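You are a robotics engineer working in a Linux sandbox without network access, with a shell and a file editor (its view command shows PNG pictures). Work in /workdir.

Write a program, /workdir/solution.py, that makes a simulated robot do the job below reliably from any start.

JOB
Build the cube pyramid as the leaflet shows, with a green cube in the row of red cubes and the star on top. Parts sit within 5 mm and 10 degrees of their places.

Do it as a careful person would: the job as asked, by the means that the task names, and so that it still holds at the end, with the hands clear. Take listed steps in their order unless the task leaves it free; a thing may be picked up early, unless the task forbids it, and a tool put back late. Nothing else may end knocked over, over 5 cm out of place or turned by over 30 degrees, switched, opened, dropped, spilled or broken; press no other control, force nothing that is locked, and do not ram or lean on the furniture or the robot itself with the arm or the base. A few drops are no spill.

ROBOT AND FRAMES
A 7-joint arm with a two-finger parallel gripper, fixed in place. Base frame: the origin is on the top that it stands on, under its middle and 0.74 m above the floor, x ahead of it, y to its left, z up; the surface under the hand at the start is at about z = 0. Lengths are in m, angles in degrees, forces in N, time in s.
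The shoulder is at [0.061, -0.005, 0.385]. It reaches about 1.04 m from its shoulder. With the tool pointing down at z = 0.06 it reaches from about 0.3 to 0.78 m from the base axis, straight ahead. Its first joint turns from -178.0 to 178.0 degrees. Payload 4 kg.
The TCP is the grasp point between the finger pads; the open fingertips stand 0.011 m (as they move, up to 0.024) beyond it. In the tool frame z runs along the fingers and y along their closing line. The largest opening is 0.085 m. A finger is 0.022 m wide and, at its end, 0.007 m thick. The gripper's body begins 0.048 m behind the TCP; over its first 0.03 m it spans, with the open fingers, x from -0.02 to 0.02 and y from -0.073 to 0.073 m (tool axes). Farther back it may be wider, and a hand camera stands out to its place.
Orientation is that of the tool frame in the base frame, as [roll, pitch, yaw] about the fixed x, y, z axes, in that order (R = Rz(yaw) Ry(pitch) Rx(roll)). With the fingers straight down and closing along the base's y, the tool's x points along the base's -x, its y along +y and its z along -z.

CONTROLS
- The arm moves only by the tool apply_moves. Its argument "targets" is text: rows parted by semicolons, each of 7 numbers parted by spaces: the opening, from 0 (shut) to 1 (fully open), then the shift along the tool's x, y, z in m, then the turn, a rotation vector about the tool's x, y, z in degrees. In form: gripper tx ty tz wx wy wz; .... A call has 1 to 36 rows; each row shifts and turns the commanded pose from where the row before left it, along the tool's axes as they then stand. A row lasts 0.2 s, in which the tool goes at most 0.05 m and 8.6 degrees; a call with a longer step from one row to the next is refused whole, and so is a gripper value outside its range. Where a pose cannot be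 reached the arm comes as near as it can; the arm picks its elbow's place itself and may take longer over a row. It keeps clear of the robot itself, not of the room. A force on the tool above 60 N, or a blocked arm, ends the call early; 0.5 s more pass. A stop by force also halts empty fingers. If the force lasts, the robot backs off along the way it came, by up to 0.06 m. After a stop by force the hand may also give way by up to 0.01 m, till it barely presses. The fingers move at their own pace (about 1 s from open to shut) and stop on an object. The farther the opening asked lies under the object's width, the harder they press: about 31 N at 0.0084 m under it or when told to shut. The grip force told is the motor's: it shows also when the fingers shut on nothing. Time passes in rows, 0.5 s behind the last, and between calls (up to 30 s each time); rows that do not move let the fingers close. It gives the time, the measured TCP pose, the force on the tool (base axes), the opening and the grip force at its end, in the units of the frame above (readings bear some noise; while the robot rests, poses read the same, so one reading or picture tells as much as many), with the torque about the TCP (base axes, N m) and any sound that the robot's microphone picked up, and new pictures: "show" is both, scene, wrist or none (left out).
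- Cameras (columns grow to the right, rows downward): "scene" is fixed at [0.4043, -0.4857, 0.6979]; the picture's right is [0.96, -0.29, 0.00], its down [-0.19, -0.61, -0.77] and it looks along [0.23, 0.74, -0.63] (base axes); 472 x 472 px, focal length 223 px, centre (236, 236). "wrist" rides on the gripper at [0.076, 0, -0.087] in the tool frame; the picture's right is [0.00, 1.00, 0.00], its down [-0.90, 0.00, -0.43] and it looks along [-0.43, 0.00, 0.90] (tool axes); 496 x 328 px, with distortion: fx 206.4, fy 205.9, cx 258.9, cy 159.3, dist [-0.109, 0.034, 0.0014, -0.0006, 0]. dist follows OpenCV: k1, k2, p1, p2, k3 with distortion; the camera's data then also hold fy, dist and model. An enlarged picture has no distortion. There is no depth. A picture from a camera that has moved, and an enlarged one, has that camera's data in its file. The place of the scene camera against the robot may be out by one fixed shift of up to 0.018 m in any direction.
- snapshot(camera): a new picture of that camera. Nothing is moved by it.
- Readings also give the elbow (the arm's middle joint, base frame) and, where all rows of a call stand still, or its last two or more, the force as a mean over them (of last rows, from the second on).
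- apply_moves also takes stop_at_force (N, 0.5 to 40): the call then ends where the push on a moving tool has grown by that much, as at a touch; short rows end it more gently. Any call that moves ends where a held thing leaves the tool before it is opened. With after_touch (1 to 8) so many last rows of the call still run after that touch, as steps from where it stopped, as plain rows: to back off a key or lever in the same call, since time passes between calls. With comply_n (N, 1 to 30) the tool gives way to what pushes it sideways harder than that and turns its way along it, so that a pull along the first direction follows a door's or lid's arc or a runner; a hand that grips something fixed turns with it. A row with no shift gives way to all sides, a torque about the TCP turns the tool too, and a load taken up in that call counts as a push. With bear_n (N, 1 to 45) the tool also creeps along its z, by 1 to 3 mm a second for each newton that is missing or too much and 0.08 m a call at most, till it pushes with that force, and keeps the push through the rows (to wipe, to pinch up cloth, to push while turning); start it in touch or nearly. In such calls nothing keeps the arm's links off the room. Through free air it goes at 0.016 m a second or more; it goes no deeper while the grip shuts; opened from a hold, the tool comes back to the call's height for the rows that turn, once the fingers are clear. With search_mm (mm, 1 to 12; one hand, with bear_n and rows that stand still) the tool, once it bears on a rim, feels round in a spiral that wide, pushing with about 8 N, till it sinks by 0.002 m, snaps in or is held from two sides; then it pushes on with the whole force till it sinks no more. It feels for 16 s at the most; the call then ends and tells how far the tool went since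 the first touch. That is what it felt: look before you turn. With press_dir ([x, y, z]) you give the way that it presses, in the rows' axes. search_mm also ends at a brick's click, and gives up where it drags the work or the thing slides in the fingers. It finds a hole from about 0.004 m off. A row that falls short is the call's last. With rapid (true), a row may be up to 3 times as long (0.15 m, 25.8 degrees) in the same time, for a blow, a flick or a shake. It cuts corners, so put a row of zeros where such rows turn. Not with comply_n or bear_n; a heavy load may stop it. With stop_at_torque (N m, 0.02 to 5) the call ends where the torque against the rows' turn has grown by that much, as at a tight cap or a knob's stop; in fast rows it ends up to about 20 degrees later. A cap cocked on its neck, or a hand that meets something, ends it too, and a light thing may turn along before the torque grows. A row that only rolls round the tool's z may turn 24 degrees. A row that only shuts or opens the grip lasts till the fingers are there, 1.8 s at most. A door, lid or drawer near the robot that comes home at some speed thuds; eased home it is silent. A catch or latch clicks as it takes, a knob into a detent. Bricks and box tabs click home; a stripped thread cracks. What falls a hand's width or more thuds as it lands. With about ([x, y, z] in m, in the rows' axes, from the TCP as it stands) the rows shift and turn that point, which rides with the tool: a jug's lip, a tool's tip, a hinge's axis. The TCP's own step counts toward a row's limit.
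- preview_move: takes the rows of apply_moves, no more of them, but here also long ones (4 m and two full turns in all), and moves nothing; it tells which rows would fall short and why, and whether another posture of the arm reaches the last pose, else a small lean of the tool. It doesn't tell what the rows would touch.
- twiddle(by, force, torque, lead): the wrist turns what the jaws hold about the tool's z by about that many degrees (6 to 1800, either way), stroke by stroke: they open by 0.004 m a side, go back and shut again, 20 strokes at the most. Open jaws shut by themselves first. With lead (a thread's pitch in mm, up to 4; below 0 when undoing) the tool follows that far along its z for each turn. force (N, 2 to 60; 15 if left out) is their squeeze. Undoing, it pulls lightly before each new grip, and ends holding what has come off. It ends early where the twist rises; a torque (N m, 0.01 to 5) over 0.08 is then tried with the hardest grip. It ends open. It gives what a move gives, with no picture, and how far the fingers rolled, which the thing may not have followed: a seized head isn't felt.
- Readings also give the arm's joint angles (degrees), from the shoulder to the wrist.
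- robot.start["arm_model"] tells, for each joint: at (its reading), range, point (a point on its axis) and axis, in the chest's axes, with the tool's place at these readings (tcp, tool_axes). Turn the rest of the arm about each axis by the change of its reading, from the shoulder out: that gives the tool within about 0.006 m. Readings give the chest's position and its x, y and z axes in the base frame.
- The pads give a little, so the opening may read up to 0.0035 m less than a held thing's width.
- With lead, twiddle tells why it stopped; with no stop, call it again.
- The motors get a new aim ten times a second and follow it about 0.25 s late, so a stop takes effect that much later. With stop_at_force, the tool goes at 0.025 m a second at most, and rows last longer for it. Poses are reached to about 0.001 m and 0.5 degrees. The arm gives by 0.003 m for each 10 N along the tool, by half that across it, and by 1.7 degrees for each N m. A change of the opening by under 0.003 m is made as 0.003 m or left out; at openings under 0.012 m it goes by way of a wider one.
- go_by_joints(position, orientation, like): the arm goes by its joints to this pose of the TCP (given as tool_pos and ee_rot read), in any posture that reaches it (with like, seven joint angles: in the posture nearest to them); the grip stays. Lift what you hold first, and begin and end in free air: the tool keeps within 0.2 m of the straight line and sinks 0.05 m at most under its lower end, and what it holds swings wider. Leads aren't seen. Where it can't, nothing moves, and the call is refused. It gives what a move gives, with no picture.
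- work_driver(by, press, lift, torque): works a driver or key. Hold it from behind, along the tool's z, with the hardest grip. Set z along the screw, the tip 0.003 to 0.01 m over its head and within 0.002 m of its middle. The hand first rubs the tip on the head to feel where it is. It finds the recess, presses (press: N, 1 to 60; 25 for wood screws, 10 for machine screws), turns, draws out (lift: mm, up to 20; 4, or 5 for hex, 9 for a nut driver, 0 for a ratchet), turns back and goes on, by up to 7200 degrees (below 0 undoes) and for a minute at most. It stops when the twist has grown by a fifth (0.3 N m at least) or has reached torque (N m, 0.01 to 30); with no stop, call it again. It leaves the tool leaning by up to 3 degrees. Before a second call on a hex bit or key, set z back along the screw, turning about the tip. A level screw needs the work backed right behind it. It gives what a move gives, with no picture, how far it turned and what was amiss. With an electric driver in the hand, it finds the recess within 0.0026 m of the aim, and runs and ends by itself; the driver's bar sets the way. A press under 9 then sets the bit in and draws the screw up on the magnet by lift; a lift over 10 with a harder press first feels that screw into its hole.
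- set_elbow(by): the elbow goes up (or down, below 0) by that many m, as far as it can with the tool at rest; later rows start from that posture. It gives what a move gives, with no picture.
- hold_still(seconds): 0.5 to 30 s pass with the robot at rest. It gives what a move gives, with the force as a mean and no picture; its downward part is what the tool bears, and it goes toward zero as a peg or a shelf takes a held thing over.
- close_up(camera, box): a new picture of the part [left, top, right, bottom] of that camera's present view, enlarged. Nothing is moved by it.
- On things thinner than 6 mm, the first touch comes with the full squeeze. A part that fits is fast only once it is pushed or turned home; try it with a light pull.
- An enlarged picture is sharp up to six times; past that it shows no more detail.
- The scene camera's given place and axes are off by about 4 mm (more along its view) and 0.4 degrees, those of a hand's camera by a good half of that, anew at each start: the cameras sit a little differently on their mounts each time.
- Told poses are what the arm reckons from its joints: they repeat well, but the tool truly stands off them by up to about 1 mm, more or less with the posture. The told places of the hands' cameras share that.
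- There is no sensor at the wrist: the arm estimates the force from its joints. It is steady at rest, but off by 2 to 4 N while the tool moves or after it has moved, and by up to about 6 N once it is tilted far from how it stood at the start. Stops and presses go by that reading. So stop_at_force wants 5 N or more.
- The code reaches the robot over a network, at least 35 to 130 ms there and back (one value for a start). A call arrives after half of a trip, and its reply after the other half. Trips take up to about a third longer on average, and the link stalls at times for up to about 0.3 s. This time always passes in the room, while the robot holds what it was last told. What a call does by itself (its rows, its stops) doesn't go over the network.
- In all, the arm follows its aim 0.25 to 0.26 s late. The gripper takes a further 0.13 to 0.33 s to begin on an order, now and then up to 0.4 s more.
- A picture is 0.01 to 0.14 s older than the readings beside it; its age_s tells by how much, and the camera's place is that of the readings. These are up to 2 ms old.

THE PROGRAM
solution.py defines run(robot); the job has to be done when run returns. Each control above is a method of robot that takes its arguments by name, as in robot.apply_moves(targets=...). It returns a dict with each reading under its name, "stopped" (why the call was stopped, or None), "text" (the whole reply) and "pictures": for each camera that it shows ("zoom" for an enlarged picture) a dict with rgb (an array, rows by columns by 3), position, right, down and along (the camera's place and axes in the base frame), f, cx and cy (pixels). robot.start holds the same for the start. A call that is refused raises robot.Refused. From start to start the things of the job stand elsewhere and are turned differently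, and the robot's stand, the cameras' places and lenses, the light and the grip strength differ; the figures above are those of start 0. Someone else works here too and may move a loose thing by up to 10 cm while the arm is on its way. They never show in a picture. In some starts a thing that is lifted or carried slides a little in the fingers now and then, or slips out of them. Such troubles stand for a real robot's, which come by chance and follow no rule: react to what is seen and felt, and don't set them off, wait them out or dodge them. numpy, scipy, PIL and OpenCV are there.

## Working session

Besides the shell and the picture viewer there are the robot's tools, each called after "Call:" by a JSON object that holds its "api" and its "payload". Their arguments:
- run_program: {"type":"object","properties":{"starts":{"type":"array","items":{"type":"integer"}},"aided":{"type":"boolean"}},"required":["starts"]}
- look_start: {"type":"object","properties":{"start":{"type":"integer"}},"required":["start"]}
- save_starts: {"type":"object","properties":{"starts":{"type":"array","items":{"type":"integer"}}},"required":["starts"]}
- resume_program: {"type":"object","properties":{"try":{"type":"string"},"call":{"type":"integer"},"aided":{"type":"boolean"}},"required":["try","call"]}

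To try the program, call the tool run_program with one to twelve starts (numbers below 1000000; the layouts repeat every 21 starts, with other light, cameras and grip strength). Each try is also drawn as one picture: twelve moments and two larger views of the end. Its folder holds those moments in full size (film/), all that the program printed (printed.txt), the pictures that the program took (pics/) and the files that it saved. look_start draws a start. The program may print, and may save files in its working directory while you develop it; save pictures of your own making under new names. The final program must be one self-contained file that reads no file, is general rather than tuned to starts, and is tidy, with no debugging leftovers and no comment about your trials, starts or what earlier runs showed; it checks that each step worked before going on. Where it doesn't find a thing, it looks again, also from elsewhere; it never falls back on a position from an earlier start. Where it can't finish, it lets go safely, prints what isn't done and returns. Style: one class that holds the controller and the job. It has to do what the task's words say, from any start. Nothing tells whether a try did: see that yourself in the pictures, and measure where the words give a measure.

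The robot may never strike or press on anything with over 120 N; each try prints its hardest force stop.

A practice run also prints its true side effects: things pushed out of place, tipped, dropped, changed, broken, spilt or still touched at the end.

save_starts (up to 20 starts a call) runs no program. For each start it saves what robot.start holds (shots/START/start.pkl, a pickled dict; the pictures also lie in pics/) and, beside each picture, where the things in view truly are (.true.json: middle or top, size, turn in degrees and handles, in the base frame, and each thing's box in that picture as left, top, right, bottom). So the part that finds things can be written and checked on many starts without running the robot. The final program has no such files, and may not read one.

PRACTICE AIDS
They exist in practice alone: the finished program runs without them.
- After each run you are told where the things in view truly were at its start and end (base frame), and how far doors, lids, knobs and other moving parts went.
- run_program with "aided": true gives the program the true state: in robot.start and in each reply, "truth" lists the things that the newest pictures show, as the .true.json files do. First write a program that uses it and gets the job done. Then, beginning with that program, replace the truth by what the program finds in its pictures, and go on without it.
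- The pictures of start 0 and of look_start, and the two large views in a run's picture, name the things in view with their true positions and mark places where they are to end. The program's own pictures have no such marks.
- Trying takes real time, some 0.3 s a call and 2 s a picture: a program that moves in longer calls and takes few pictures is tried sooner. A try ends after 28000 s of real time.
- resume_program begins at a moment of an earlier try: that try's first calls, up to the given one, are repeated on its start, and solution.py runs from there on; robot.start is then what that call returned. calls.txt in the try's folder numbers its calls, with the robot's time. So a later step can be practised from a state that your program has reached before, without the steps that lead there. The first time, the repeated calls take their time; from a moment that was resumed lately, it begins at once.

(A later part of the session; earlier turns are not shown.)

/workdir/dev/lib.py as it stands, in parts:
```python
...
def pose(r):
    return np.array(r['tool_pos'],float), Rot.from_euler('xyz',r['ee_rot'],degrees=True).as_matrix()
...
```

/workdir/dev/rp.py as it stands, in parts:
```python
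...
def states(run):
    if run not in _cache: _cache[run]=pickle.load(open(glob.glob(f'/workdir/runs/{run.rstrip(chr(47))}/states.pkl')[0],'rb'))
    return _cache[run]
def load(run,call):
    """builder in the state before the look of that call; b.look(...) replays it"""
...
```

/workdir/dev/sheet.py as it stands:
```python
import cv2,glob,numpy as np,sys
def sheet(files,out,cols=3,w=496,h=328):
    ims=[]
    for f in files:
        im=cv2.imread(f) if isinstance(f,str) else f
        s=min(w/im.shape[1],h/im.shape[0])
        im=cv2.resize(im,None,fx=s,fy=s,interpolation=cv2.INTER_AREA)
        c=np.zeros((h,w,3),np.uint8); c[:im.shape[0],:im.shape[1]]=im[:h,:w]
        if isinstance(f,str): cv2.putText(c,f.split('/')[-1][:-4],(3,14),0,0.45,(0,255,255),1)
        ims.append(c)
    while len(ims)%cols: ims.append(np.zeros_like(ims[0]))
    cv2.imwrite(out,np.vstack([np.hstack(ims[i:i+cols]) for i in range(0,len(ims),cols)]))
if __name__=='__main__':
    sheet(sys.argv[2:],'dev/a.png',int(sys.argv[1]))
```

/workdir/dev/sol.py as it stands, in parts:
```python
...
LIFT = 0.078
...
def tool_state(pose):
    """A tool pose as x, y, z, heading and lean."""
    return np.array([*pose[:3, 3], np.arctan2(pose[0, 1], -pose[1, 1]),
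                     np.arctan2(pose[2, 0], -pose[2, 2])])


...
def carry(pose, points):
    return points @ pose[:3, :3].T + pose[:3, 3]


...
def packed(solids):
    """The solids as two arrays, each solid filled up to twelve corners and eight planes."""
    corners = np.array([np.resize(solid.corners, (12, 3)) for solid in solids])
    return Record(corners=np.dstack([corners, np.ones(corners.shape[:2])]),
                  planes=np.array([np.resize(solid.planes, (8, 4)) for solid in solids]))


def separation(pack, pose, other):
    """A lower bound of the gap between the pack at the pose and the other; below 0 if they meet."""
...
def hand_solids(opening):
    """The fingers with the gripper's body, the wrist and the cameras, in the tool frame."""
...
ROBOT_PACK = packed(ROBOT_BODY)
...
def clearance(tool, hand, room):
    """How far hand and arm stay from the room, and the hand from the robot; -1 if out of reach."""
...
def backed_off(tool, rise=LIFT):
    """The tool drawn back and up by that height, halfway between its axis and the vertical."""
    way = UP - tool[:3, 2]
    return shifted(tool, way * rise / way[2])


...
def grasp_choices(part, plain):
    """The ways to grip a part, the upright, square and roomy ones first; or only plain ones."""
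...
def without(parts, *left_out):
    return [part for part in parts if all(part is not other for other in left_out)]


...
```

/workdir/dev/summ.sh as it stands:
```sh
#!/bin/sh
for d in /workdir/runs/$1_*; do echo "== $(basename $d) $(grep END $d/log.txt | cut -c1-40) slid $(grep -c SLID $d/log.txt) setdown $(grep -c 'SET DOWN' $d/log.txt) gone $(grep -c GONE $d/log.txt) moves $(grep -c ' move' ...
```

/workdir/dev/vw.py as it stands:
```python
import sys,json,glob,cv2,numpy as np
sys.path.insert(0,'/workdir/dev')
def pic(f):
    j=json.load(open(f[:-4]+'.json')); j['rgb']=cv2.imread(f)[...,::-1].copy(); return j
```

Call:
{"api": "run_program", "payload": {"starts": [11,12,13,14,15,16,17,18,19,20,23,29]}}

```text
start 11: the program ran to its end; ended at 515 s after 348 calls; force stops 0; side effects: none; picture: runs/016_start11/film.png
truly, at the start (base frame, m): cube middle [0.781, 0.351, 0.018], turned 144.0 degrees; cube middle [0.729, 0.26, 0.018], turned 23.0 degrees; cube middle [0.473, -0.194, 0.018], turned 146.0 degrees; cube middle [0.511, 0.32, 0.018], turned 71.0 degrees; cube middle [0.269, -0.045, 0.018], turned -46.0 degrees; cube middle [0.879, 0.267, 0.018], turned -175.0 degrees; cube middle [0.373, 0.237, 0.018], turned 94.0 degrees; cube middle [0.599, 0.039, 0.018], turned -162.0 degrees; cube middle [0.448, 0.057, 0.018], turned -109.0 degrees; cube middle [0.451, 0.27, 0.018], turned -20.0 degrees; cube middle [0.649, 0.1, 0.018], turned 156.0 degrees; cube middle [0.714, 0.17, 0.018], turned -78.0 degrees; cube middle [0.325, -0.173, 0.018], turned -163.0 degrees; cube middle [0.604, 0.309, 0.018], turned 22.0 degrees; cube middle [0.6, 0.136, 0.018], turned -120.0 degrees; star topper middle [0.355, 0.091, 0.032],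 turned 11.0 degrees
truly, at the end (base frame, m): cube middle [0.471, 0.117, 0.054], turned 135.0 degrees; cube middle [0.55, 0.197, 0.054], turned 45.0 degrees; cube middle [0.523, 0.17, 0.198], turned -135.0 degrees; cube middle [0.575, 0.223, 0.054], turned 45.0 degrees; cube middle [0.496, 0.143, 0.054], turned 45.0 degrees; cube middle [0.511, 0.157, 0.162], turned -135.0 degrees; cube middle [0.536, 0.184, 0.09], turned 135.0 degrees; cube middle [0.55, 0.197, 0.126], turned -135.0 degrees; cube middle [0.51, 0.157, 0.09], turned -135.0 degrees; cube middle [0.563, 0.21, 0.09], turned -45.0 degrees; cube middle [0.484, 0.131, 0.09], turned -135.0 degrees; cube middle [0.497, 0.144, 0.126], turned -45.0 degrees; cube middle [0.536, 0.183, 0.162], turned -45.0 degrees; cube middle [0.523, 0.17, 0.126], turned 45.0 degrees; cube middle [0.524, 0.17, 0.054], turned -45.0 degrees; star topper middle [0.524, 0.17, 0.239], turned 45.0 degrees
The pyramid stands, with the star on top.

start 12: the program ran to its end; ended at 517 s after 376 calls; force stops 0; side effects: none; picture: runs/016_start12/film.png
truly, at the start (base frame, m): cube middle [0.146, 0.284, 0.018], turned 106.0 degrees; cube middle [0.228, 0.31, 0.018], turned 2.0 degrees; cube middle [0.829, 0.347, 0.018], turned 168.0 degrees; cube middle [0.362, 0.091, 0.018], turned -7.0 degrees; cube middle [0.845, 0.272, 0.018], turned -122.0 degrees; cube middle [0.384, 0.154, 0.018], turned -140.0 degrees; cube middle [0.572, 0.387, 0.018], turned 40.0 degrees; cube middle [0.186, 0.215, 0.018], turned -168.0 degrees; cube middle [0.759, 0.269, 0.018], turned 10.0 degrees; cube middle [0.685, 0.102, 0.018], turned 70.0 degrees; cube middle [0.067, 0.371, 0.018], turned -18.0 degrees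; cube middle [0.402, 0.384, 0.018], turned 114.0 degrees; cube middle [0.594, 0.139, 0.018], turned 0.0 degrees; cube middle [0.468, 0.353, 0.018], turned -139.0 degrees; cube middle [0.514, 0.083, 0.018], turned -80.0 degrees; star topper middle [0.647, 0.271, 0.032], turned -55.0 degrees
truly, at the end (base frame, m): cube middle [0.442, 0.25, 0.162], turned 0.0 degrees; cube middle [0.497, 0.25, 0.054], turned -90.0 degrees; cube middle [0.516, 0.25, 0.09], turned -180.0 degrees; cube middle [0.534, 0.25, 0.054], turned -90.0 degrees; cube middle [0.422, 0.25, 0.054], turned -90.0 degrees; cube middle [0.404, 0.25, 0.09], turned 180.0 degrees; cube middle [0.441, 0.25, 0.09], turned 0.0 degrees; cube middle [0.46, 0.25, 0.126], turned -180.0 degrees; cube middle [0.48, 0.249, 0.162], turned 0.0 degrees; cube middle [0.423, 0.25, 0.126], turned 90.0 degrees; cube middle [0.46, 0.25, 0.198], turned -90.0 degrees; cube middle [0.498, 0.25, 0.126], turned 90.0 degrees; cube middle [0.385, 0.25, 0.054], turned 0.0 degrees; cube middle [0.46, 0.25, 0.054], turned -179.0 degrees; cube middle [0.479, 0.251, 0.09], turned -90.0 degrees; star topper middle [0.46, 0.251, 0.239], turned 1.0 degrees
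The pyramid stands, with the star on top.

start 13: the program ran to its end; ended at 504 s after 352 calls; force stops 0; side effects: none; picture: runs/016_start13/film.png
truly, at the start (base frame, m): cube middle [0.656, 0.571, 0.018], turned 28.0 degrees; cube middle [0.701, 0.346, 0.018], turned -41.0 degrees; cube middle [0.212, 0.03, 0.018], turned -174.0 degrees; cube middle [0.544, 0.197, 0.018], turned 77.0 degrees; cube middle [0.32, 0.44, 0.018], turned -31.0 degrees; cube middle [0.374, 0.512, 0.018], turned 123.0 degrees; cube middle [0.131, 0.28, 0.018], turned -80.0 degrees; cube middle [0.614, 0.326, 0.018], turned -51.0 degrees; cube middle [0.341, 0.166, 0.018], turned -14.0 degrees; cube middle [0.379, -0.099, 0.018], turned 15.0 degrees; cube middle [0.518, 0.294, 0.018], turned -127.0 degrees; cube middle [0.505, 0.505, 0.018], turned 175.0 degrees; cube middle [0.313, 0.238, 0.018], turned -166.0 degrees; cube middle [0.833, 0.589, 0.018], turned -26.0 degrees; cube middle [0.633, 0.413, 0.018], turned 72.0 degrees; star topper middle [0.374, 0.36, 0.032], turned 168.0 degrees
truly, at the end (base frame, m): cube middle [0.466, 0.325, 0.162], turned 45.0 degrees; cube middle [0.425, 0.285, 0.054], turned -45.0 degrees; cube middle [0.439, 0.298, 0.162], turned -135.0 degrees; cube middle [0.505, 0.364, 0.054], turned 135.0 degrees; cube middle [0.4, 0.259, 0.054], turned -45.0 degrees; cube middle [0.453, 0.312, 0.126], turned 135.0 degrees; cube middle [0.465, 0.325, 0.09], turned -135.0 degrees; cube middle [0.492, 0.352, 0.09], turned -45.0 degrees; cube middle [0.439, 0.299, 0.09], turned -45.0 degrees; cube middle [0.452, 0.312, 0.198], turned 45.0 degrees; cube middle [0.452, 0.312, 0.054], turned -45.0 degrees; cube middle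 [0.426, 0.285, 0.126], turned 135.0 degrees; cube middle [0.479, 0.339, 0.054], turned -135.0 degrees; cube middle [0.479, 0.338, 0.126], turned 45.0 degrees; cube middle [0.413, 0.271, 0.09], turned 45.0 degrees; star topper middle [0.452, 0.311, 0.239], turned 46.0 degrees
The pyramid stands, with the star on top.

start 14: the program ran to its end; ended at 525 s after 358 calls; force stops 0; side effects: none; picture: runs/016_start14/film.png
truly, at the start (base frame, m): cube middle [0.332, 0.092, 0.018], turned 16.0 degrees; cube middle [0.185, -0.034, 0.018], turned -96.0 degrees; cube middle [0.822, 0.054, 0.018], turned -153.0 degrees; cube middle [0.397, 0.117, 0.018], turned 160.0 degrees; cube middle [0.394, 0.007, 0.018], turned -141.0 degrees; cube middle [0.486, 0.155, 0.018], turned -84.0 degrees; cube middle [0.639, 0.102, 0.018], turned -88.0 degrees; cube middle [0.263, 0.191, 0.018], turned 65.0 degrees; cube middle [0.566, 0.137, 0.018], turned -137.0 degrees; cube middle [0.713, -0.049, 0.018], turned -113.0 degrees; cube middle [0.487, -0.056, 0.018], turned 4.0 degrees; cube middle [0.47, -0.123, 0.018], turned 76.0 degrees; cube middle [0.567, -0.104, 0.018], turned 179.0 degrees; cube middle [0.602, 0.003, 0.018], turned -151.0 degrees; cube middle [0.334, -0.111, 0.018], turned 163.0 degrees; star topper middle [0.884, -0.039, 0.032], turned -116.0 degrees
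truly, at the end (base frame, m): cube middle [0.491, 0.05, 0.162], turned 0.0 degrees; cube middle [0.436, 0.05, 0.054], turned -90.0 degrees; cube middle [0.51, 0.05, 0.198], turned 180.0 degrees; cube middle [0.584, 0.05, 0.054], turned 180.0 degrees; cube middle [0.472, 0.05, 0.054], turned 179.0 degrees; cube middle [0.528, 0.05, 0.09], turned -90.0 degrees; cube middle [0.491, 0.05, 0.09], turned -90.0 degrees; cube middle [0.528, 0.05, 0.162], turned 0.0 degrees; cube middle [0.509, 0.051, 0.054], turned 180.0 degrees; cube middle [0.473, 0.05, 0.126], turned -90.0 degrees; cube middle [0.567, 0.05, 0.09], turned 0.0 degrees; cube middle [0.548, 0.05, 0.126], turned 90.0 degrees; cube middle [0.548, 0.051, 0.054], turned 180.0 degrees; cube middle [0.453, 0.051, 0.09], turned -90.0 degrees; cube middle [0.511, 0.05, 0.126], turned -180.0 degrees; star topper middle [0.51, 0.05, 0.239], turned 0.0 degrees
The pyramid stands, with the star on top.

start 15: the program ran to its end; ended at 497 s after 347 calls; force stops 0; side effects: none; picture: runs/016_start15/film.png
truly, at the start (base frame, m): cube middle [0.352, 0.018, 0.018], turned 2.0 degrees; cube middle [0.332, 0.305, 0.018], turned -91.0 degrees; cube middle [0.686, 0.344, 0.018], turned -118.0 degrees; cube middle [0.408, 0.211, 0.018], turned -78.0 degrees; cube middle [0.381, 0.081, 0.018], turned 117.0 degrees; cube middle [0.487, 0.224, 0.018], turned -14.0 degrees; cube middle [0.233, 0.228, 0.018], turned -44.0 degrees; cube middle [0.598, 0.179, 0.018], turned -114.0 degrees; cube middle [0.799, 0.234, 0.018], turned -145.0 degrees; cube middle [0.277, 0.161, 0.018], turned 136.0 degrees; cube middle [0.277, 0.045, 0.018], turned -39.0 degrees; cube middle [0.552, -0.048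, 0.018], turned 33.0 degrees; cube middle [0.314, 0.239, 0.018], turned 175.0 degrees; cube middle [0.151, 0.21, 0.018], turned 137.0 degrees; star topper middle [0.578, 0.07, 0.032], turned -144.0 degrees
truly, at the end (base frame, m): cube middle [0.372, 0.15, 0.054], turned 0.0 degrees; cube middle [0.391, 0.15, 0.162], turned -90.0 degrees; cube middle [0.373, 0.15, 0.126], turned -179.0 degrees; cube middle [0.448, 0.15, 0.054], turned -180.0 degrees; cube middle [0.335, 0.151, 0.054], turned -180.0 degrees; cube middle [0.41, 0.15, 0.054], turned -179.0 degrees; cube middle [0.391, 0.15, 0.09], turned -90.0 degrees; cube middle [0.428, 0.151, 0.162], turned -90.0 degrees; cube middle [0.41, 0.15, 0.126], turned -90.0 degrees; cube middle [0.41, 0.151, 0.198], turned -179.0 degrees; cube middle [0.429, 0.15, 0.09], turned -180.0 degrees; cube middle [0.447, 0.151, 0.126], turned 0.0 degrees; cube middle [0.484, 0.15, 0.054], turned 0.0 degrees; cube middle [0.354, 0.15, 0.09], turned 90.0 degrees; cube middle [0.466, 0.15, 0.09], turned 90.0 degrees; star topper middle [0.41, 0.15, 0.239], turned -179.0 degrees
The pyramid stands, with the star on top.

start 16: the program ran to its end; ended at 479 s after 337 calls; force stops 0; side effects: none; picture: runs/016_start16/film.png
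truly, at the start (base frame, m): cube middle [0.191, 0.207, 0.018], turned 157.0 degrees; cube middle [0.264, -0.13, 0.018], turned 125.0 degrees; cube middle [0.478, -0.067, 0.018], turned 158.0 degrees; cube middle [0.28, -0.407, 0.018], turned 179.0 degrees; cube middle [0.51, -0.436, 0.018], turned -117.0 degrees; cube middle [0.271, 0.125, 0.018], turned -84.0 degrees; cube middle [0.44, -0.121, 0.018], turned 156.0 degrees; cube middle [0.535, -0.196, 0.018], turned -11.0 degrees; cube middle [0.358, -0.307, 0.018], turned -41.0 degrees; cube middle [0.588, -0.356, 0.018], turned 125.0 degrees; cube middle [0.34, 0.007, 0.018], turned 72.0 degrees; cube middle [0.342, -0.224, 0.018], turned 110.0 degrees; cube middle [0.603, -0.259, 0.018], turned 85.0 degrees; cube middle [0.409, -0.379, 0.018], turned 60.0 degrees; cube middle [0.245, -0.049, 0.018], turned 7.0 degrees; star topper middle [0.692, -0.276, 0.032], turned -133.0 degrees
truly, at the end (base frame, m): cube middle [0.384, -0.171, 0.162], turned 45.0 degrees; cube middle [0.343, -0.132, 0.054], turned 135.0 degrees; cube middle [0.41, -0.197, 0.09], turned 135.0 degrees; cube middle [0.448, -0.237, 0.054], turned -135.0 degrees; cube middle [0.424, -0.211, 0.054], turned -135.0 degrees; cube middle [0.396, -0.184, 0.198], turned -134.0 degrees; cube middle [0.383, -0.171, 0.09], turned 45.0 degrees; cube middle [0.357, -0.145, 0.09], turned -45.0 degrees; cube middle [0.396, -0.185, 0.054], turned -45.0 degrees; cube middle [0.41, -0.198, 0.162], turned 135.0 degrees; cube middle [0.37, -0.158, 0.126], turned 45.0 degrees; cube middle [0.423, -0.211, 0.126], turned -135.0 degrees; cube middle [0.369, -0.158, 0.054], turned 45.0 degrees; cube middle [0.436, -0.224, 0.09], turned 45.0 degrees; cube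 middle [0.396, -0.184, 0.126], turned -45.0 degrees; star topper middle [0.396, -0.184, 0.239], turned 136.0 degrees
The pyramid stands, with the star on top.

start 17: the program ran to its end; ended at 1369 s after 789 calls; force stops 0; side effects: none; picture: runs/016_start17/film.png
truly, at the start (base frame, m): cube middle [0.54, 0.058, 0.018], turned -148.0 degrees; cube middle [0.258, -0.08, 0.018], turned -84.0 degrees; cube middle [0.492, 0.352, 0.018], turned -38.0 degrees; cube middle [0.472, 0.478, 0.018], turned 62.0 degrees; cube middle [0.567, 0.364, 0.018], turned -29.0 degrees; cube middle [0.184, 0.141, 0.018], turned 84.0 degrees; cube middle [0.42, 0.394, 0.018], turned 81.0 degrees; cube middle [0.563, 0.233, 0.018], turned 64.0 degrees; cube middle [0.762, 0.303, 0.018], turned -102.0 degrees; cube middle [0.665, 0.358, 0.018], turned -88.0 degrees; cube middle [0.146, 0.238, 0.018], turned -85.0 degrees; cube middle [0.431, 0.089, 0.018], turned -83.0 degrees; cube middle [0.554, 0.517, 0.018], turned 73.0 degrees; cube middle [0.361, 0.299, 0.018], turned -84.0 degrees; cube middle [0.303, 0.227, 0.018], turned 83.0 degrees; star topper middle [0.666, 0.257, 0.032], turned 133.0 degrees
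truly, at the end (base frame, m): cube middle [0.44, 0.228, 0.054], turned -135.0 degrees; cube middle [0.453, 0.241, 0.162], turned -45.0 degrees; cube middle [0.427, 0.215, 0.09], turned 45.0 degrees; cube middle [0.519, 0.307, 0.054], turned 45.0 degrees; cube middle [0.414, 0.202, 0.054], turned -45.0 degrees; cube middle [0.48, 0.268, 0.162], turned 135.0 degrees; cube middle [0.454, 0.242, 0.09], turned 45.0 degrees; cube middle [0.467, 0.255, 0.054], turned 135.0 degrees; cube middle [0.467, 0.255, 0.126], turned -45.0 degrees; cube middle [0.44, 0.228, 0.126], turned -45.0 degrees; cube middle [0.146, 0.238, 0.018], turned -85.0 degrees; cube middle [0.494, 0.281, 0.126], turned -45.0 degrees; cube middle [0.494, 0.282, 0.054], turned 45.0 degrees; cube middle [0.481, 0.268, 0.09], turned -45.0 degrees; cube middle [0.506, 0.295, 0.09], turned 45.0 degrees; star topper middle [0.662, 0.238, 0.032], turned -159.0 degrees
Not done: green cube 1 of row 5, star

start 18: the program ran to its end; ended at 511 s after 365 calls; force stops 0; side effects: none; picture: runs/016_start18/film.png
truly, at the start (base frame, m): cube middle [0.405, 0.315, 0.018], turned 50.0 degrees; cube middle [0.315, 0.13, 0.018], turned -123.0 degrees; cube middle [0.774, 0.342, 0.018], turned -112.0 degrees; cube middle [0.492, 0.335, 0.018], turned 164.0 degrees; cube middle [0.717, 0.151, 0.018], turned -115.0 degrees; cube middle [0.555, 0.403, 0.018], turned 79.0 degrees; cube middle [0.769, 0.264, 0.018], turned 175.0 degrees; cube middle [0.249, 0.253, 0.018], turned -167.0 degrees; cube middle [0.864, 0.168, 0.018], turned -121.0 degrees; cube middle [0.638, 0.199, 0.018], turned 177.0 degrees; cube middle [0.155, 0.32, 0.018], turned -49.0 degrees; cube middle [0.389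, 0.241, 0.018], turned -96.0 degrees; cube middle [0.68, 0.324, 0.018], turned -90.0 degrees; cube middle [0.299, 0.398, 0.018], turned 139.0 degrees; cube middle [0.511, 0.131, 0.018], turned 157.0 degrees; star topper middle [0.579, 0.325, 0.032], turned 22.0 degrees
truly, at the end (base frame, m): cube middle [0.472, 0.25, 0.054], turned 90.0 degrees; cube middle [0.548, 0.25, 0.054], turned 180.0 degrees; cube middle [0.528, 0.25, 0.162], turned 180.0 degrees; cube middle [0.436, 0.25, 0.054], turned 90.0 degrees; cube middle [0.491, 0.25, 0.162], turned -90.0 degrees; cube middle [0.528, 0.25, 0.09], turned 0.0 degrees; cube middle [0.491, 0.25, 0.09], turned 180.0 degrees; cube middle [0.51, 0.25, 0.126], turned 180.0 degrees; cube middle [0.566, 0.25, 0.09], turned -91.0 degrees; cube middle [0.454, 0.25, 0.09], turned 180.0 degrees; cube middle [0.509, 0.25, 0.198], turned -90.0 degrees; cube middle [0.548, 0.251, 0.126], turned 90.0 degrees; cube middle [0.584, 0.25, 0.054], turned -90.0 degrees; cube middle [0.472, 0.25, 0.126], turned 90.0 degrees; cube middle [0.51, 0.25, 0.054], turned 180.0 degrees; star topper middle [0.51, 0.25, 0.239], turned 0.0 degrees
The pyramid stands, with the star on top.

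start 19: the program ran to its end; ended at 468 s after 338 calls; force stops 0; side effects: none; picture: runs/016_start19/film.png
truly, at the start (base frame, m): cube middle [0.236, -0.282, 0.018], turned -173.0 degrees; cube middle [0.139, -0.339, 0.018], turned -73.0 degrees; cube middle [0.256, -0.619, 0.018], turned 77.0 degrees; cube middle [0.22, -0.211, 0.018], turned -10.0 degrees; cube middle [0.275, -0.438, 0.018], turned 47.0 degrees; cube middle [0.353, -0.21, 0.018], turned 87.0 degrees; cube middle [0.14, -0.555, 0.018], turned -4.0 degrees; cube middle [0.353, -0.469, 0.018], turned 42.0 degrees; cube middle [0.222, -0.738, 0.018], turned -161.0 degrees; cube middle [0.309, -0.719, 0.018], turned 162.0 degrees; cube middle [0.266, -0.058, 0.018], turned 82.0 degrees; cube middle [0.28, -0.126, 0.018], turned 165.0 degrees; cube middle [0.307, -0.545, 0.018], turned -76.0 degrees; cube middle [0.093, -0.198, 0.018], turned -35.0 degrees; cube middle [0.109, -0.49, 0.018], turned 7.0 degrees; star topper middle [0.316, -0.368, 0.032], turned -180.0 degrees
truly, at the end (base frame, m): cube middle [0.2, -0.484, 0.054], turned 180.0 degrees; cube middle [0.2, -0.372, 0.054], turned 0.0 degrees; cube middle [0.201, -0.429, 0.09], turned 90.0 degrees; cube middle [0.2, -0.392, 0.162], turned -90.0 degrees; cube middle [0.2, -0.336, 0.054], turned 0.0 degrees; cube middle [0.201, -0.373, 0.126], turned 90.0 degrees; cube middle [0.201, -0.391, 0.09], turned 0.0 degrees; cube middle [0.201, -0.353, 0.09], turned 0.0 degrees; cube middle [0.201, -0.43, 0.162], turned -180.0 degrees; cube middle [0.2, -0.411, 0.126], turned -180.0 degrees; cube middle [0.2, -0.41, 0.198], turned 0.0 degrees; cube middle [0.201, -0.447, 0.126], turned 90.0 degrees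; cube middle [0.2, -0.448, 0.054], turned -90.0 degrees; cube middle [0.201, -0.466, 0.09], turned 0.0 degrees; cube middle [0.2, -0.41, 0.054], turned 0.0 degrees; star topper middle [0.201, -0.41, 0.239], turned 90.0 degrees
The pyramid stands, with the star on top.

start 20: the program ran to its end; ended at 529 s after 380 calls; force stops 0; side effects: none; picture: runs/016_start20/film.png
truly, at the start (base frame, m): cube middle [0.757, 0.324, 0.018], turned -48.0 degrees; cube middle [0.663, 0.294, 0.018], turned 104.0 degrees; cube middle [0.417, 0.15, 0.018], turned -167.0 degrees; cube middle [0.444, 0.272, 0.018], turned -113.0 degrees; cube middle [0.676, 0.123, 0.018], turned -113.0 degrees; cube middle [0.873, 0.216, 0.018], turned -38.0 degrees; cube middle [0.444, 0.069, 0.018], turned 149.0 degrees; cube middle [0.677, 0.212, 0.018], turned -52.0 degrees; cube middle [0.212, -0.053, 0.018], turned 92.0 degrees; cube middle [0.492, 0.012, 0.018], turned 84.0 degrees; cube middle [0.795, 0.394, 0.018], turned 85.0 degrees; cube middle [0.605, 0.261, 0.018], turned 70.0 degrees; cube middle [0.374, -0.16, 0.018], turned 60.0 degrees; cube middle [0.574, 0.066, 0.018], turned -59.0 degrees; cube middle [0.565, 0.329, 0.018], turned 28.0 degrees; star topper middle [0.428, -0.117, 0.032], turned 56.0 degrees
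truly, at the end (base frame, m): cube middle [0.496, 0.143, 0.054], turned -45.0 degrees; cube middle [0.471, 0.117, 0.054], turned 135.0 degrees; cube middle [0.524, 0.17, 0.054], turned 135.0 degrees; cube middle [0.576, 0.222, 0.054], turned -135.0 degrees; cube middle [0.55, 0.197, 0.054], turned -45.0 degrees; cube middle [0.511, 0.156, 0.09], turned -45.0 degrees; cube middle [0.537, 0.183, 0.09], turned 135.0 degrees; cube middle [0.483, 0.13, 0.09], turned -45.0 degrees; cube middle [0.523, 0.17, 0.198], turned 135.0 degrees; cube middle [0.55, 0.196, 0.126], turned 135.0 degrees; cube middle [0.51, 0.156, 0.162], turned -135.0 degrees; cube middle [0.497, 0.144, 0.126], turned 45.0 degrees; cube middle [0.537, 0.183, 0.162], turned 135.0 degrees; cube middle [0.563, 0.21, 0.09], turned -45.0 degrees; cube middle [0.524, 0.169, 0.126], turned 45.0 degrees; star topper middle [0.524, 0.17, 0.239], turned 45.0 degrees
The pyramid stands, with the star on top.

start 23: the program ran to its end; ended at 501 s after 350 calls; force stops 0; side effects: none; picture: runs/016_start23/film.png
truly, at the start (base frame, m): cube middle [0.287, 0.266, 0.018], turned -177.0 degrees; cube middle [0.24, 0.065, 0.018], turned 73.0 degrees; cube middle [0.395, -0.198, 0.018], turned 29.0 degrees; cube middle [0.632, -0.193, 0.018], turned 123.0 degrees; cube middle [0.507, -0.252, 0.018], turned 56.0 degrees; cube middle [0.48, -0.013, 0.018], turned -18.0 degrees; cube middle [0.497, -0.154, 0.018], turned 136.0 degrees; cube middle [0.341, -0.15, 0.018], turned 112.0 degrees; cube middle [0.47, -0.359, 0.018], turned 168.0 degrees; cube middle [0.258, -0.248, 0.018], turned 67.0 degrees; cube middle [0.24, -0.032, 0.018], turned 70.0 degrees; cube middle [0.413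, 0.007, 0.018], turned 143.0 degrees; cube middle [0.772, -0.345, 0.018], turned -63.0 degrees; cube middle [0.54, -0.073, 0.018], turned 94.0 degrees; cube middle [0.283, 0.131, 0.018], turned -140.0 degrees; star topper middle [0.671, -0.249, 0.032], turned -124.0 degrees
truly, at the end (base frame, m): cube middle [0.423, -0.141, 0.054], turned 45.0 degrees; cube middle [0.369, -0.086, 0.054], turned 45.0 degrees; cube middle [0.356, -0.073, 0.09], turned -45.0 degrees; cube middle [0.449, -0.166, 0.054], turned 135.0 degrees; cube middle [0.343, -0.061, 0.054], turned 45.0 degrees; cube middle [0.409, -0.127, 0.09], turned -45.0 degrees; cube middle [0.383, -0.1, 0.09], turned 45.0 degrees; cube middle [0.396, -0.113, 0.054], turned 45.0 degrees; cube middle [0.41, -0.127, 0.162], turned 135.0 degrees; cube middle [0.37, -0.087, 0.126], turned 45.0 degrees; cube middle [0.396, -0.113, 0.126], turned 45.0 degrees; cube middle [0.424, -0.14, 0.126], turned 135.0 degrees; cube middle [0.382, -0.099, 0.162], turned -45.0 degrees; cube middle [0.436, -0.153, 0.09], turned 45.0 degrees; cube middle [0.396, -0.113, 0.198], turned 136.0 degrees; star topper middle [0.396, -0.113, 0.239], turned 136.0 degrees
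The pyramid stands, with the star on top.

start 29: the program ran to its end; ended at 475 s after 353 calls; force stops 0; side effects: none; picture: runs/016_start29/film.png
truly, at the start (base frame, m): cube middle [0.545, 0.053, 0.018], turned -41.0 degrees; cube middle [0.479, 0.149, 0.018], turned -171.0 degrees; cube middle [0.705, 0.46, 0.018], turned 135.0 degrees; cube middle [0.558, 0.376, 0.018], turned -101.0 degrees; cube middle [0.543, 0.472, 0.018], turned 112.0 degrees; cube middle [0.337, 0.012, 0.018], turned -44.0 degrees; cube middle [0.503, 0.423, 0.018], turned 117.0 degrees; cube middle [0.162, 0.068, 0.018], turned 162.0 degrees; cube middle [0.562, 0.236, 0.018], turned -33.0 degrees; cube middle [0.612, 0.291, 0.018], turned 95.0 degrees; cube middle [0.365, 0.243, 0.018], turned -91.0 degrees; cube middle [0.263, 0.092, 0.018], turned 50.0 degrees; cube middle [0.681, 0.322, 0.018], turned 48.0 degrees; cube middle [0.325, 0.318, 0.018], turned -175.0 degrees; cube middle [0.45, 0.336, 0.018], turned -170.0 degrees; star topper middle [0.515, 0.657, 0.032], turned 39.0 degrees
truly, at the end (base frame, m): cube middle [0.52, 0.307, 0.054], turned -45.0 degrees; cube middle [0.414, 0.202, 0.054], turned -135.0 degrees; cube middle [0.467, 0.254, 0.198], turned 136.0 degrees; cube middle [0.441, 0.228, 0.054], turned -135.0 degrees; cube middle [0.454, 0.241, 0.162], turned 135.0 degrees; cube middle [0.48, 0.268, 0.162], turned -45.0 degrees; cube middle [0.454, 0.241, 0.09], turned 135.0 degrees; cube middle [0.467, 0.254, 0.126], turned -135.0 degrees; cube middle [0.427, 0.214, 0.09], turned 45.0 degrees; cube middle [0.507, 0.294, 0.09], turned 135.0 degrees; cube middle [0.481, 0.267, 0.09], turned -45.0 degrees; cube middle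 [0.493, 0.28, 0.126], turned 45.0 degrees; cube middle [0.494, 0.281, 0.054], turned 45.0 degrees; cube middle [0.441, 0.228, 0.126], turned 135.0 degrees; cube middle [0.467, 0.254, 0.054], turned 135.0 degrees; star topper middle [0.467, 0.254, 0.239], turned 46.0 degrees
The pyramid stands, with the star on top.
```

```bash
cd /workdir/dev; ./summ.sh 016 5; grep -E "PICK|final green@\[1" ../runs/016_start17/log.txt | cut -c1-100 | sed -n '1,3p;14,19p;$p'; python3 - <<'E'
from rp import *
sts=states('016_start17')
b=load('016_start17',sts[-1]['call'])
p=min(b.parts,key=lambda p:np.linalg.norm(p.pose[:2,3]-(.146,.238))); print(p.pose[:3,3],p.span, carry(np.linalg.inv(b.leaflet),p.pose[:3,3]), b.leaflet[:3,3])
room=b.room(without(b.parts,p)); res=[]
for g in grasp_choices(p,False):
    hand=packed(hand_solids(g.opening))
    c=min(clearance(backed_off(g.tool,r),hand,room)-0.05*r for r in np.linspace(0,LIFT,5))
    res.append((round(c*1e3,1),np.degrees(tool_state(g.tool)[3:]).round().tolist(),round(g.opening,3),round(separation(hand,g.tool,ROBOT_PACK)*1e3),round(separation(hand,g.tool,room)*1e3),[round(clearance(backed_off(g.tool,r),hand,room)*1e3) for r in np.linspace(0,LIFT,5)]))
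res.sort(reverse=True); print(len(res)); [print(r) for r in res[:12]]
E
```

```text
== 016_start11 [348 515s] END real 424 cpu 37 slid 0 setdown 1 gone 1 moves 224
== 016_start12 [376 516s] END real 424 cpu 30 slid 0 setdown 2 gone 1 moves 246
== 016_start13 [352 504s] END real 423 cpu 32 slid 0 setdown 1 gone 0 moves 228
== 016_start14 [358 524s] END real 465 cpu 45 slid 0 setdown 1 gone 1 moves 233
[130 189s]   lower JAM to 2.5 at [0.1, -0.4, 6.5] in stand [0.8, -0.4, 60.5] f [-2.0, 0.5, 1.4] [0.07, -0.13, 
== 016_start15 [347 496s] END real 398 cpu 25 slid 5 setdown 1 gone 0 moves 223
== 016_start16 [337 479s] END real 419 cpu 28 slid 2 setdown 0 gone 0 moves 219
== 016_start17 [789 1368s] END real 1275 cpu 320 slid 0 setdown 31 gone 0 moves 500
== 016_start18 [365 511s] END real 419 cpu 27 slid 2 setdown 2 gone 0 moves 235
== 016_start19 [338 468s] END real 395 cpu 27 slid 0 setdown 0 gone 0 moves 218
[42 65s]   lower JAM to -1.0 at [0.2, -1.0, 2.3] in stand [-73.6, 0.2, 56.3] f [0.3, -3.5, 8.6] [-0.21, 0.04, 
== 016_start20 [380 529s] END real 476 cpu 39 slid 4 setdown 2 gone 0 moves 248
[348 479s]   lower JAM to -1.0 at [0.5, 0.6, 2.9] in stand [-0.7, -0.1, 200.9] f [-1.2, -1.1, 14.9] [-0.13, 0.
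== 016_start23 [350 500s] END real 432 cpu 26 slid 0 setdown 1 gone 0 moves 224
== 016_start29 [353 475s] END real 399 cpu 25 slid 2 setdown 1 gone 0 moves 228
[141 192s]   lower JAM to 2.5 at [0.3, -0.3, 6.7] in stand [0.5, -0.4, 60.7] f [-2.5, -1.3, 9.0] [-0.31, -0.04
[21 33s] PICK red@[565.1, 363.6, 18.0] yaw 60.5 tilt 0.0 for red cube 1 of row 1
[44 69s] PICK red@[540.2, 57.8, 18.0] yaw 32.3 tilt 0.0 for red cube 2 of row 1
[66 101s] PICK red@[470.1, 477.4, 18.0] yaw 61.4 tilt 0.0 for red cube 5 of row 1
[275 424s] PICK green@[183.0, 143.9, 18.0] yaw -6.1 tilt 0.0 for green cube 2 of row 4
[293 452s] PICK yellow*@[664.9, 256.0, 31.5] yaw 133.3 tilt 0.0 for None
[309 485s] PICK yellow*@[662.0, 237.7, 31.5] yaw 21.3 tilt 0.0 for None
[325 513s] PICK yellow*@[661.6, 237.4, 31.5] yaw 20.5 tilt 0.0 for None
[341 541s] PICK yellow*@[659.8, 236.8, 31.5] yaw 21.3 tilt 0.0 for None
[357 570s] PICK yellow*@[661.8, 238.4, 31.5] yaw 20.8 tilt 0.0 for None
[789 1368s]  final green@[145.3, 238.6, 18.0] yaw 5.3 tilt 0.0
[0.14528676 0.23864454 0.018     ] 0.2432329613001641 [-0.2935003   0.01444312  0.018     ] [0.35495905 0.44452937 0.        ]
690
(np.float64(-0.5), [161.0, 60.0], np.float64(0.069), 13, 0, [0, 0, 6, 17, 17])
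(np.float64(-0.5), [161.0, 55.0], np.float64(0.069), 11, -1, [-1, 7, 9, 18, 35])
(np.float64(-1.0), [161.0, 60.0], np.float64(0.059), 14, -1, [-1, 0, 8, 17, 17])
(np.float64(-1.3), [161.0, 55.0], np.float64(0.059), 12, -1, [-1, 9, 10, 18, 35])
(np.float64(-1.3), [29.0, -10.0], np.float64(0.069), 12, -1, [-1, 9, 11, 9, 8])
(np.float64(-1.3), [29.0, -10.0], np.float64(0.059), 12, -1, [-1, 9, 11, 9, 8])
(np.float64(-2.0), [161.0, 25.0], np.float64(0.059), 0, -2, [-2, 1, 6, 10, 14])
(np.float64(-2.0), [-19.0, -25.0], np.float64(0.059), 0, -2, [-2, 1, 6, 10, 14])
(np.float64(-2.3), [21.0, -10.0], np.float64(0.054), 11, -2, [-2, 6, 5, 3, 2])
(np.float64(-2.3), [-159.0, 10.0], np.float64(0.054), 11, -2, [-2, 6, 5, 3, 2])
(np.float64(-2.6), [161.0, 50.0], np.float64(0.069), 9, -3, [-3, 8, 5, 19, 34])
(np.float64(-2.6), [21.0, -10.0], np.float64(0.064), 11, -2, [-2, 6, 4, 3, 1])
```

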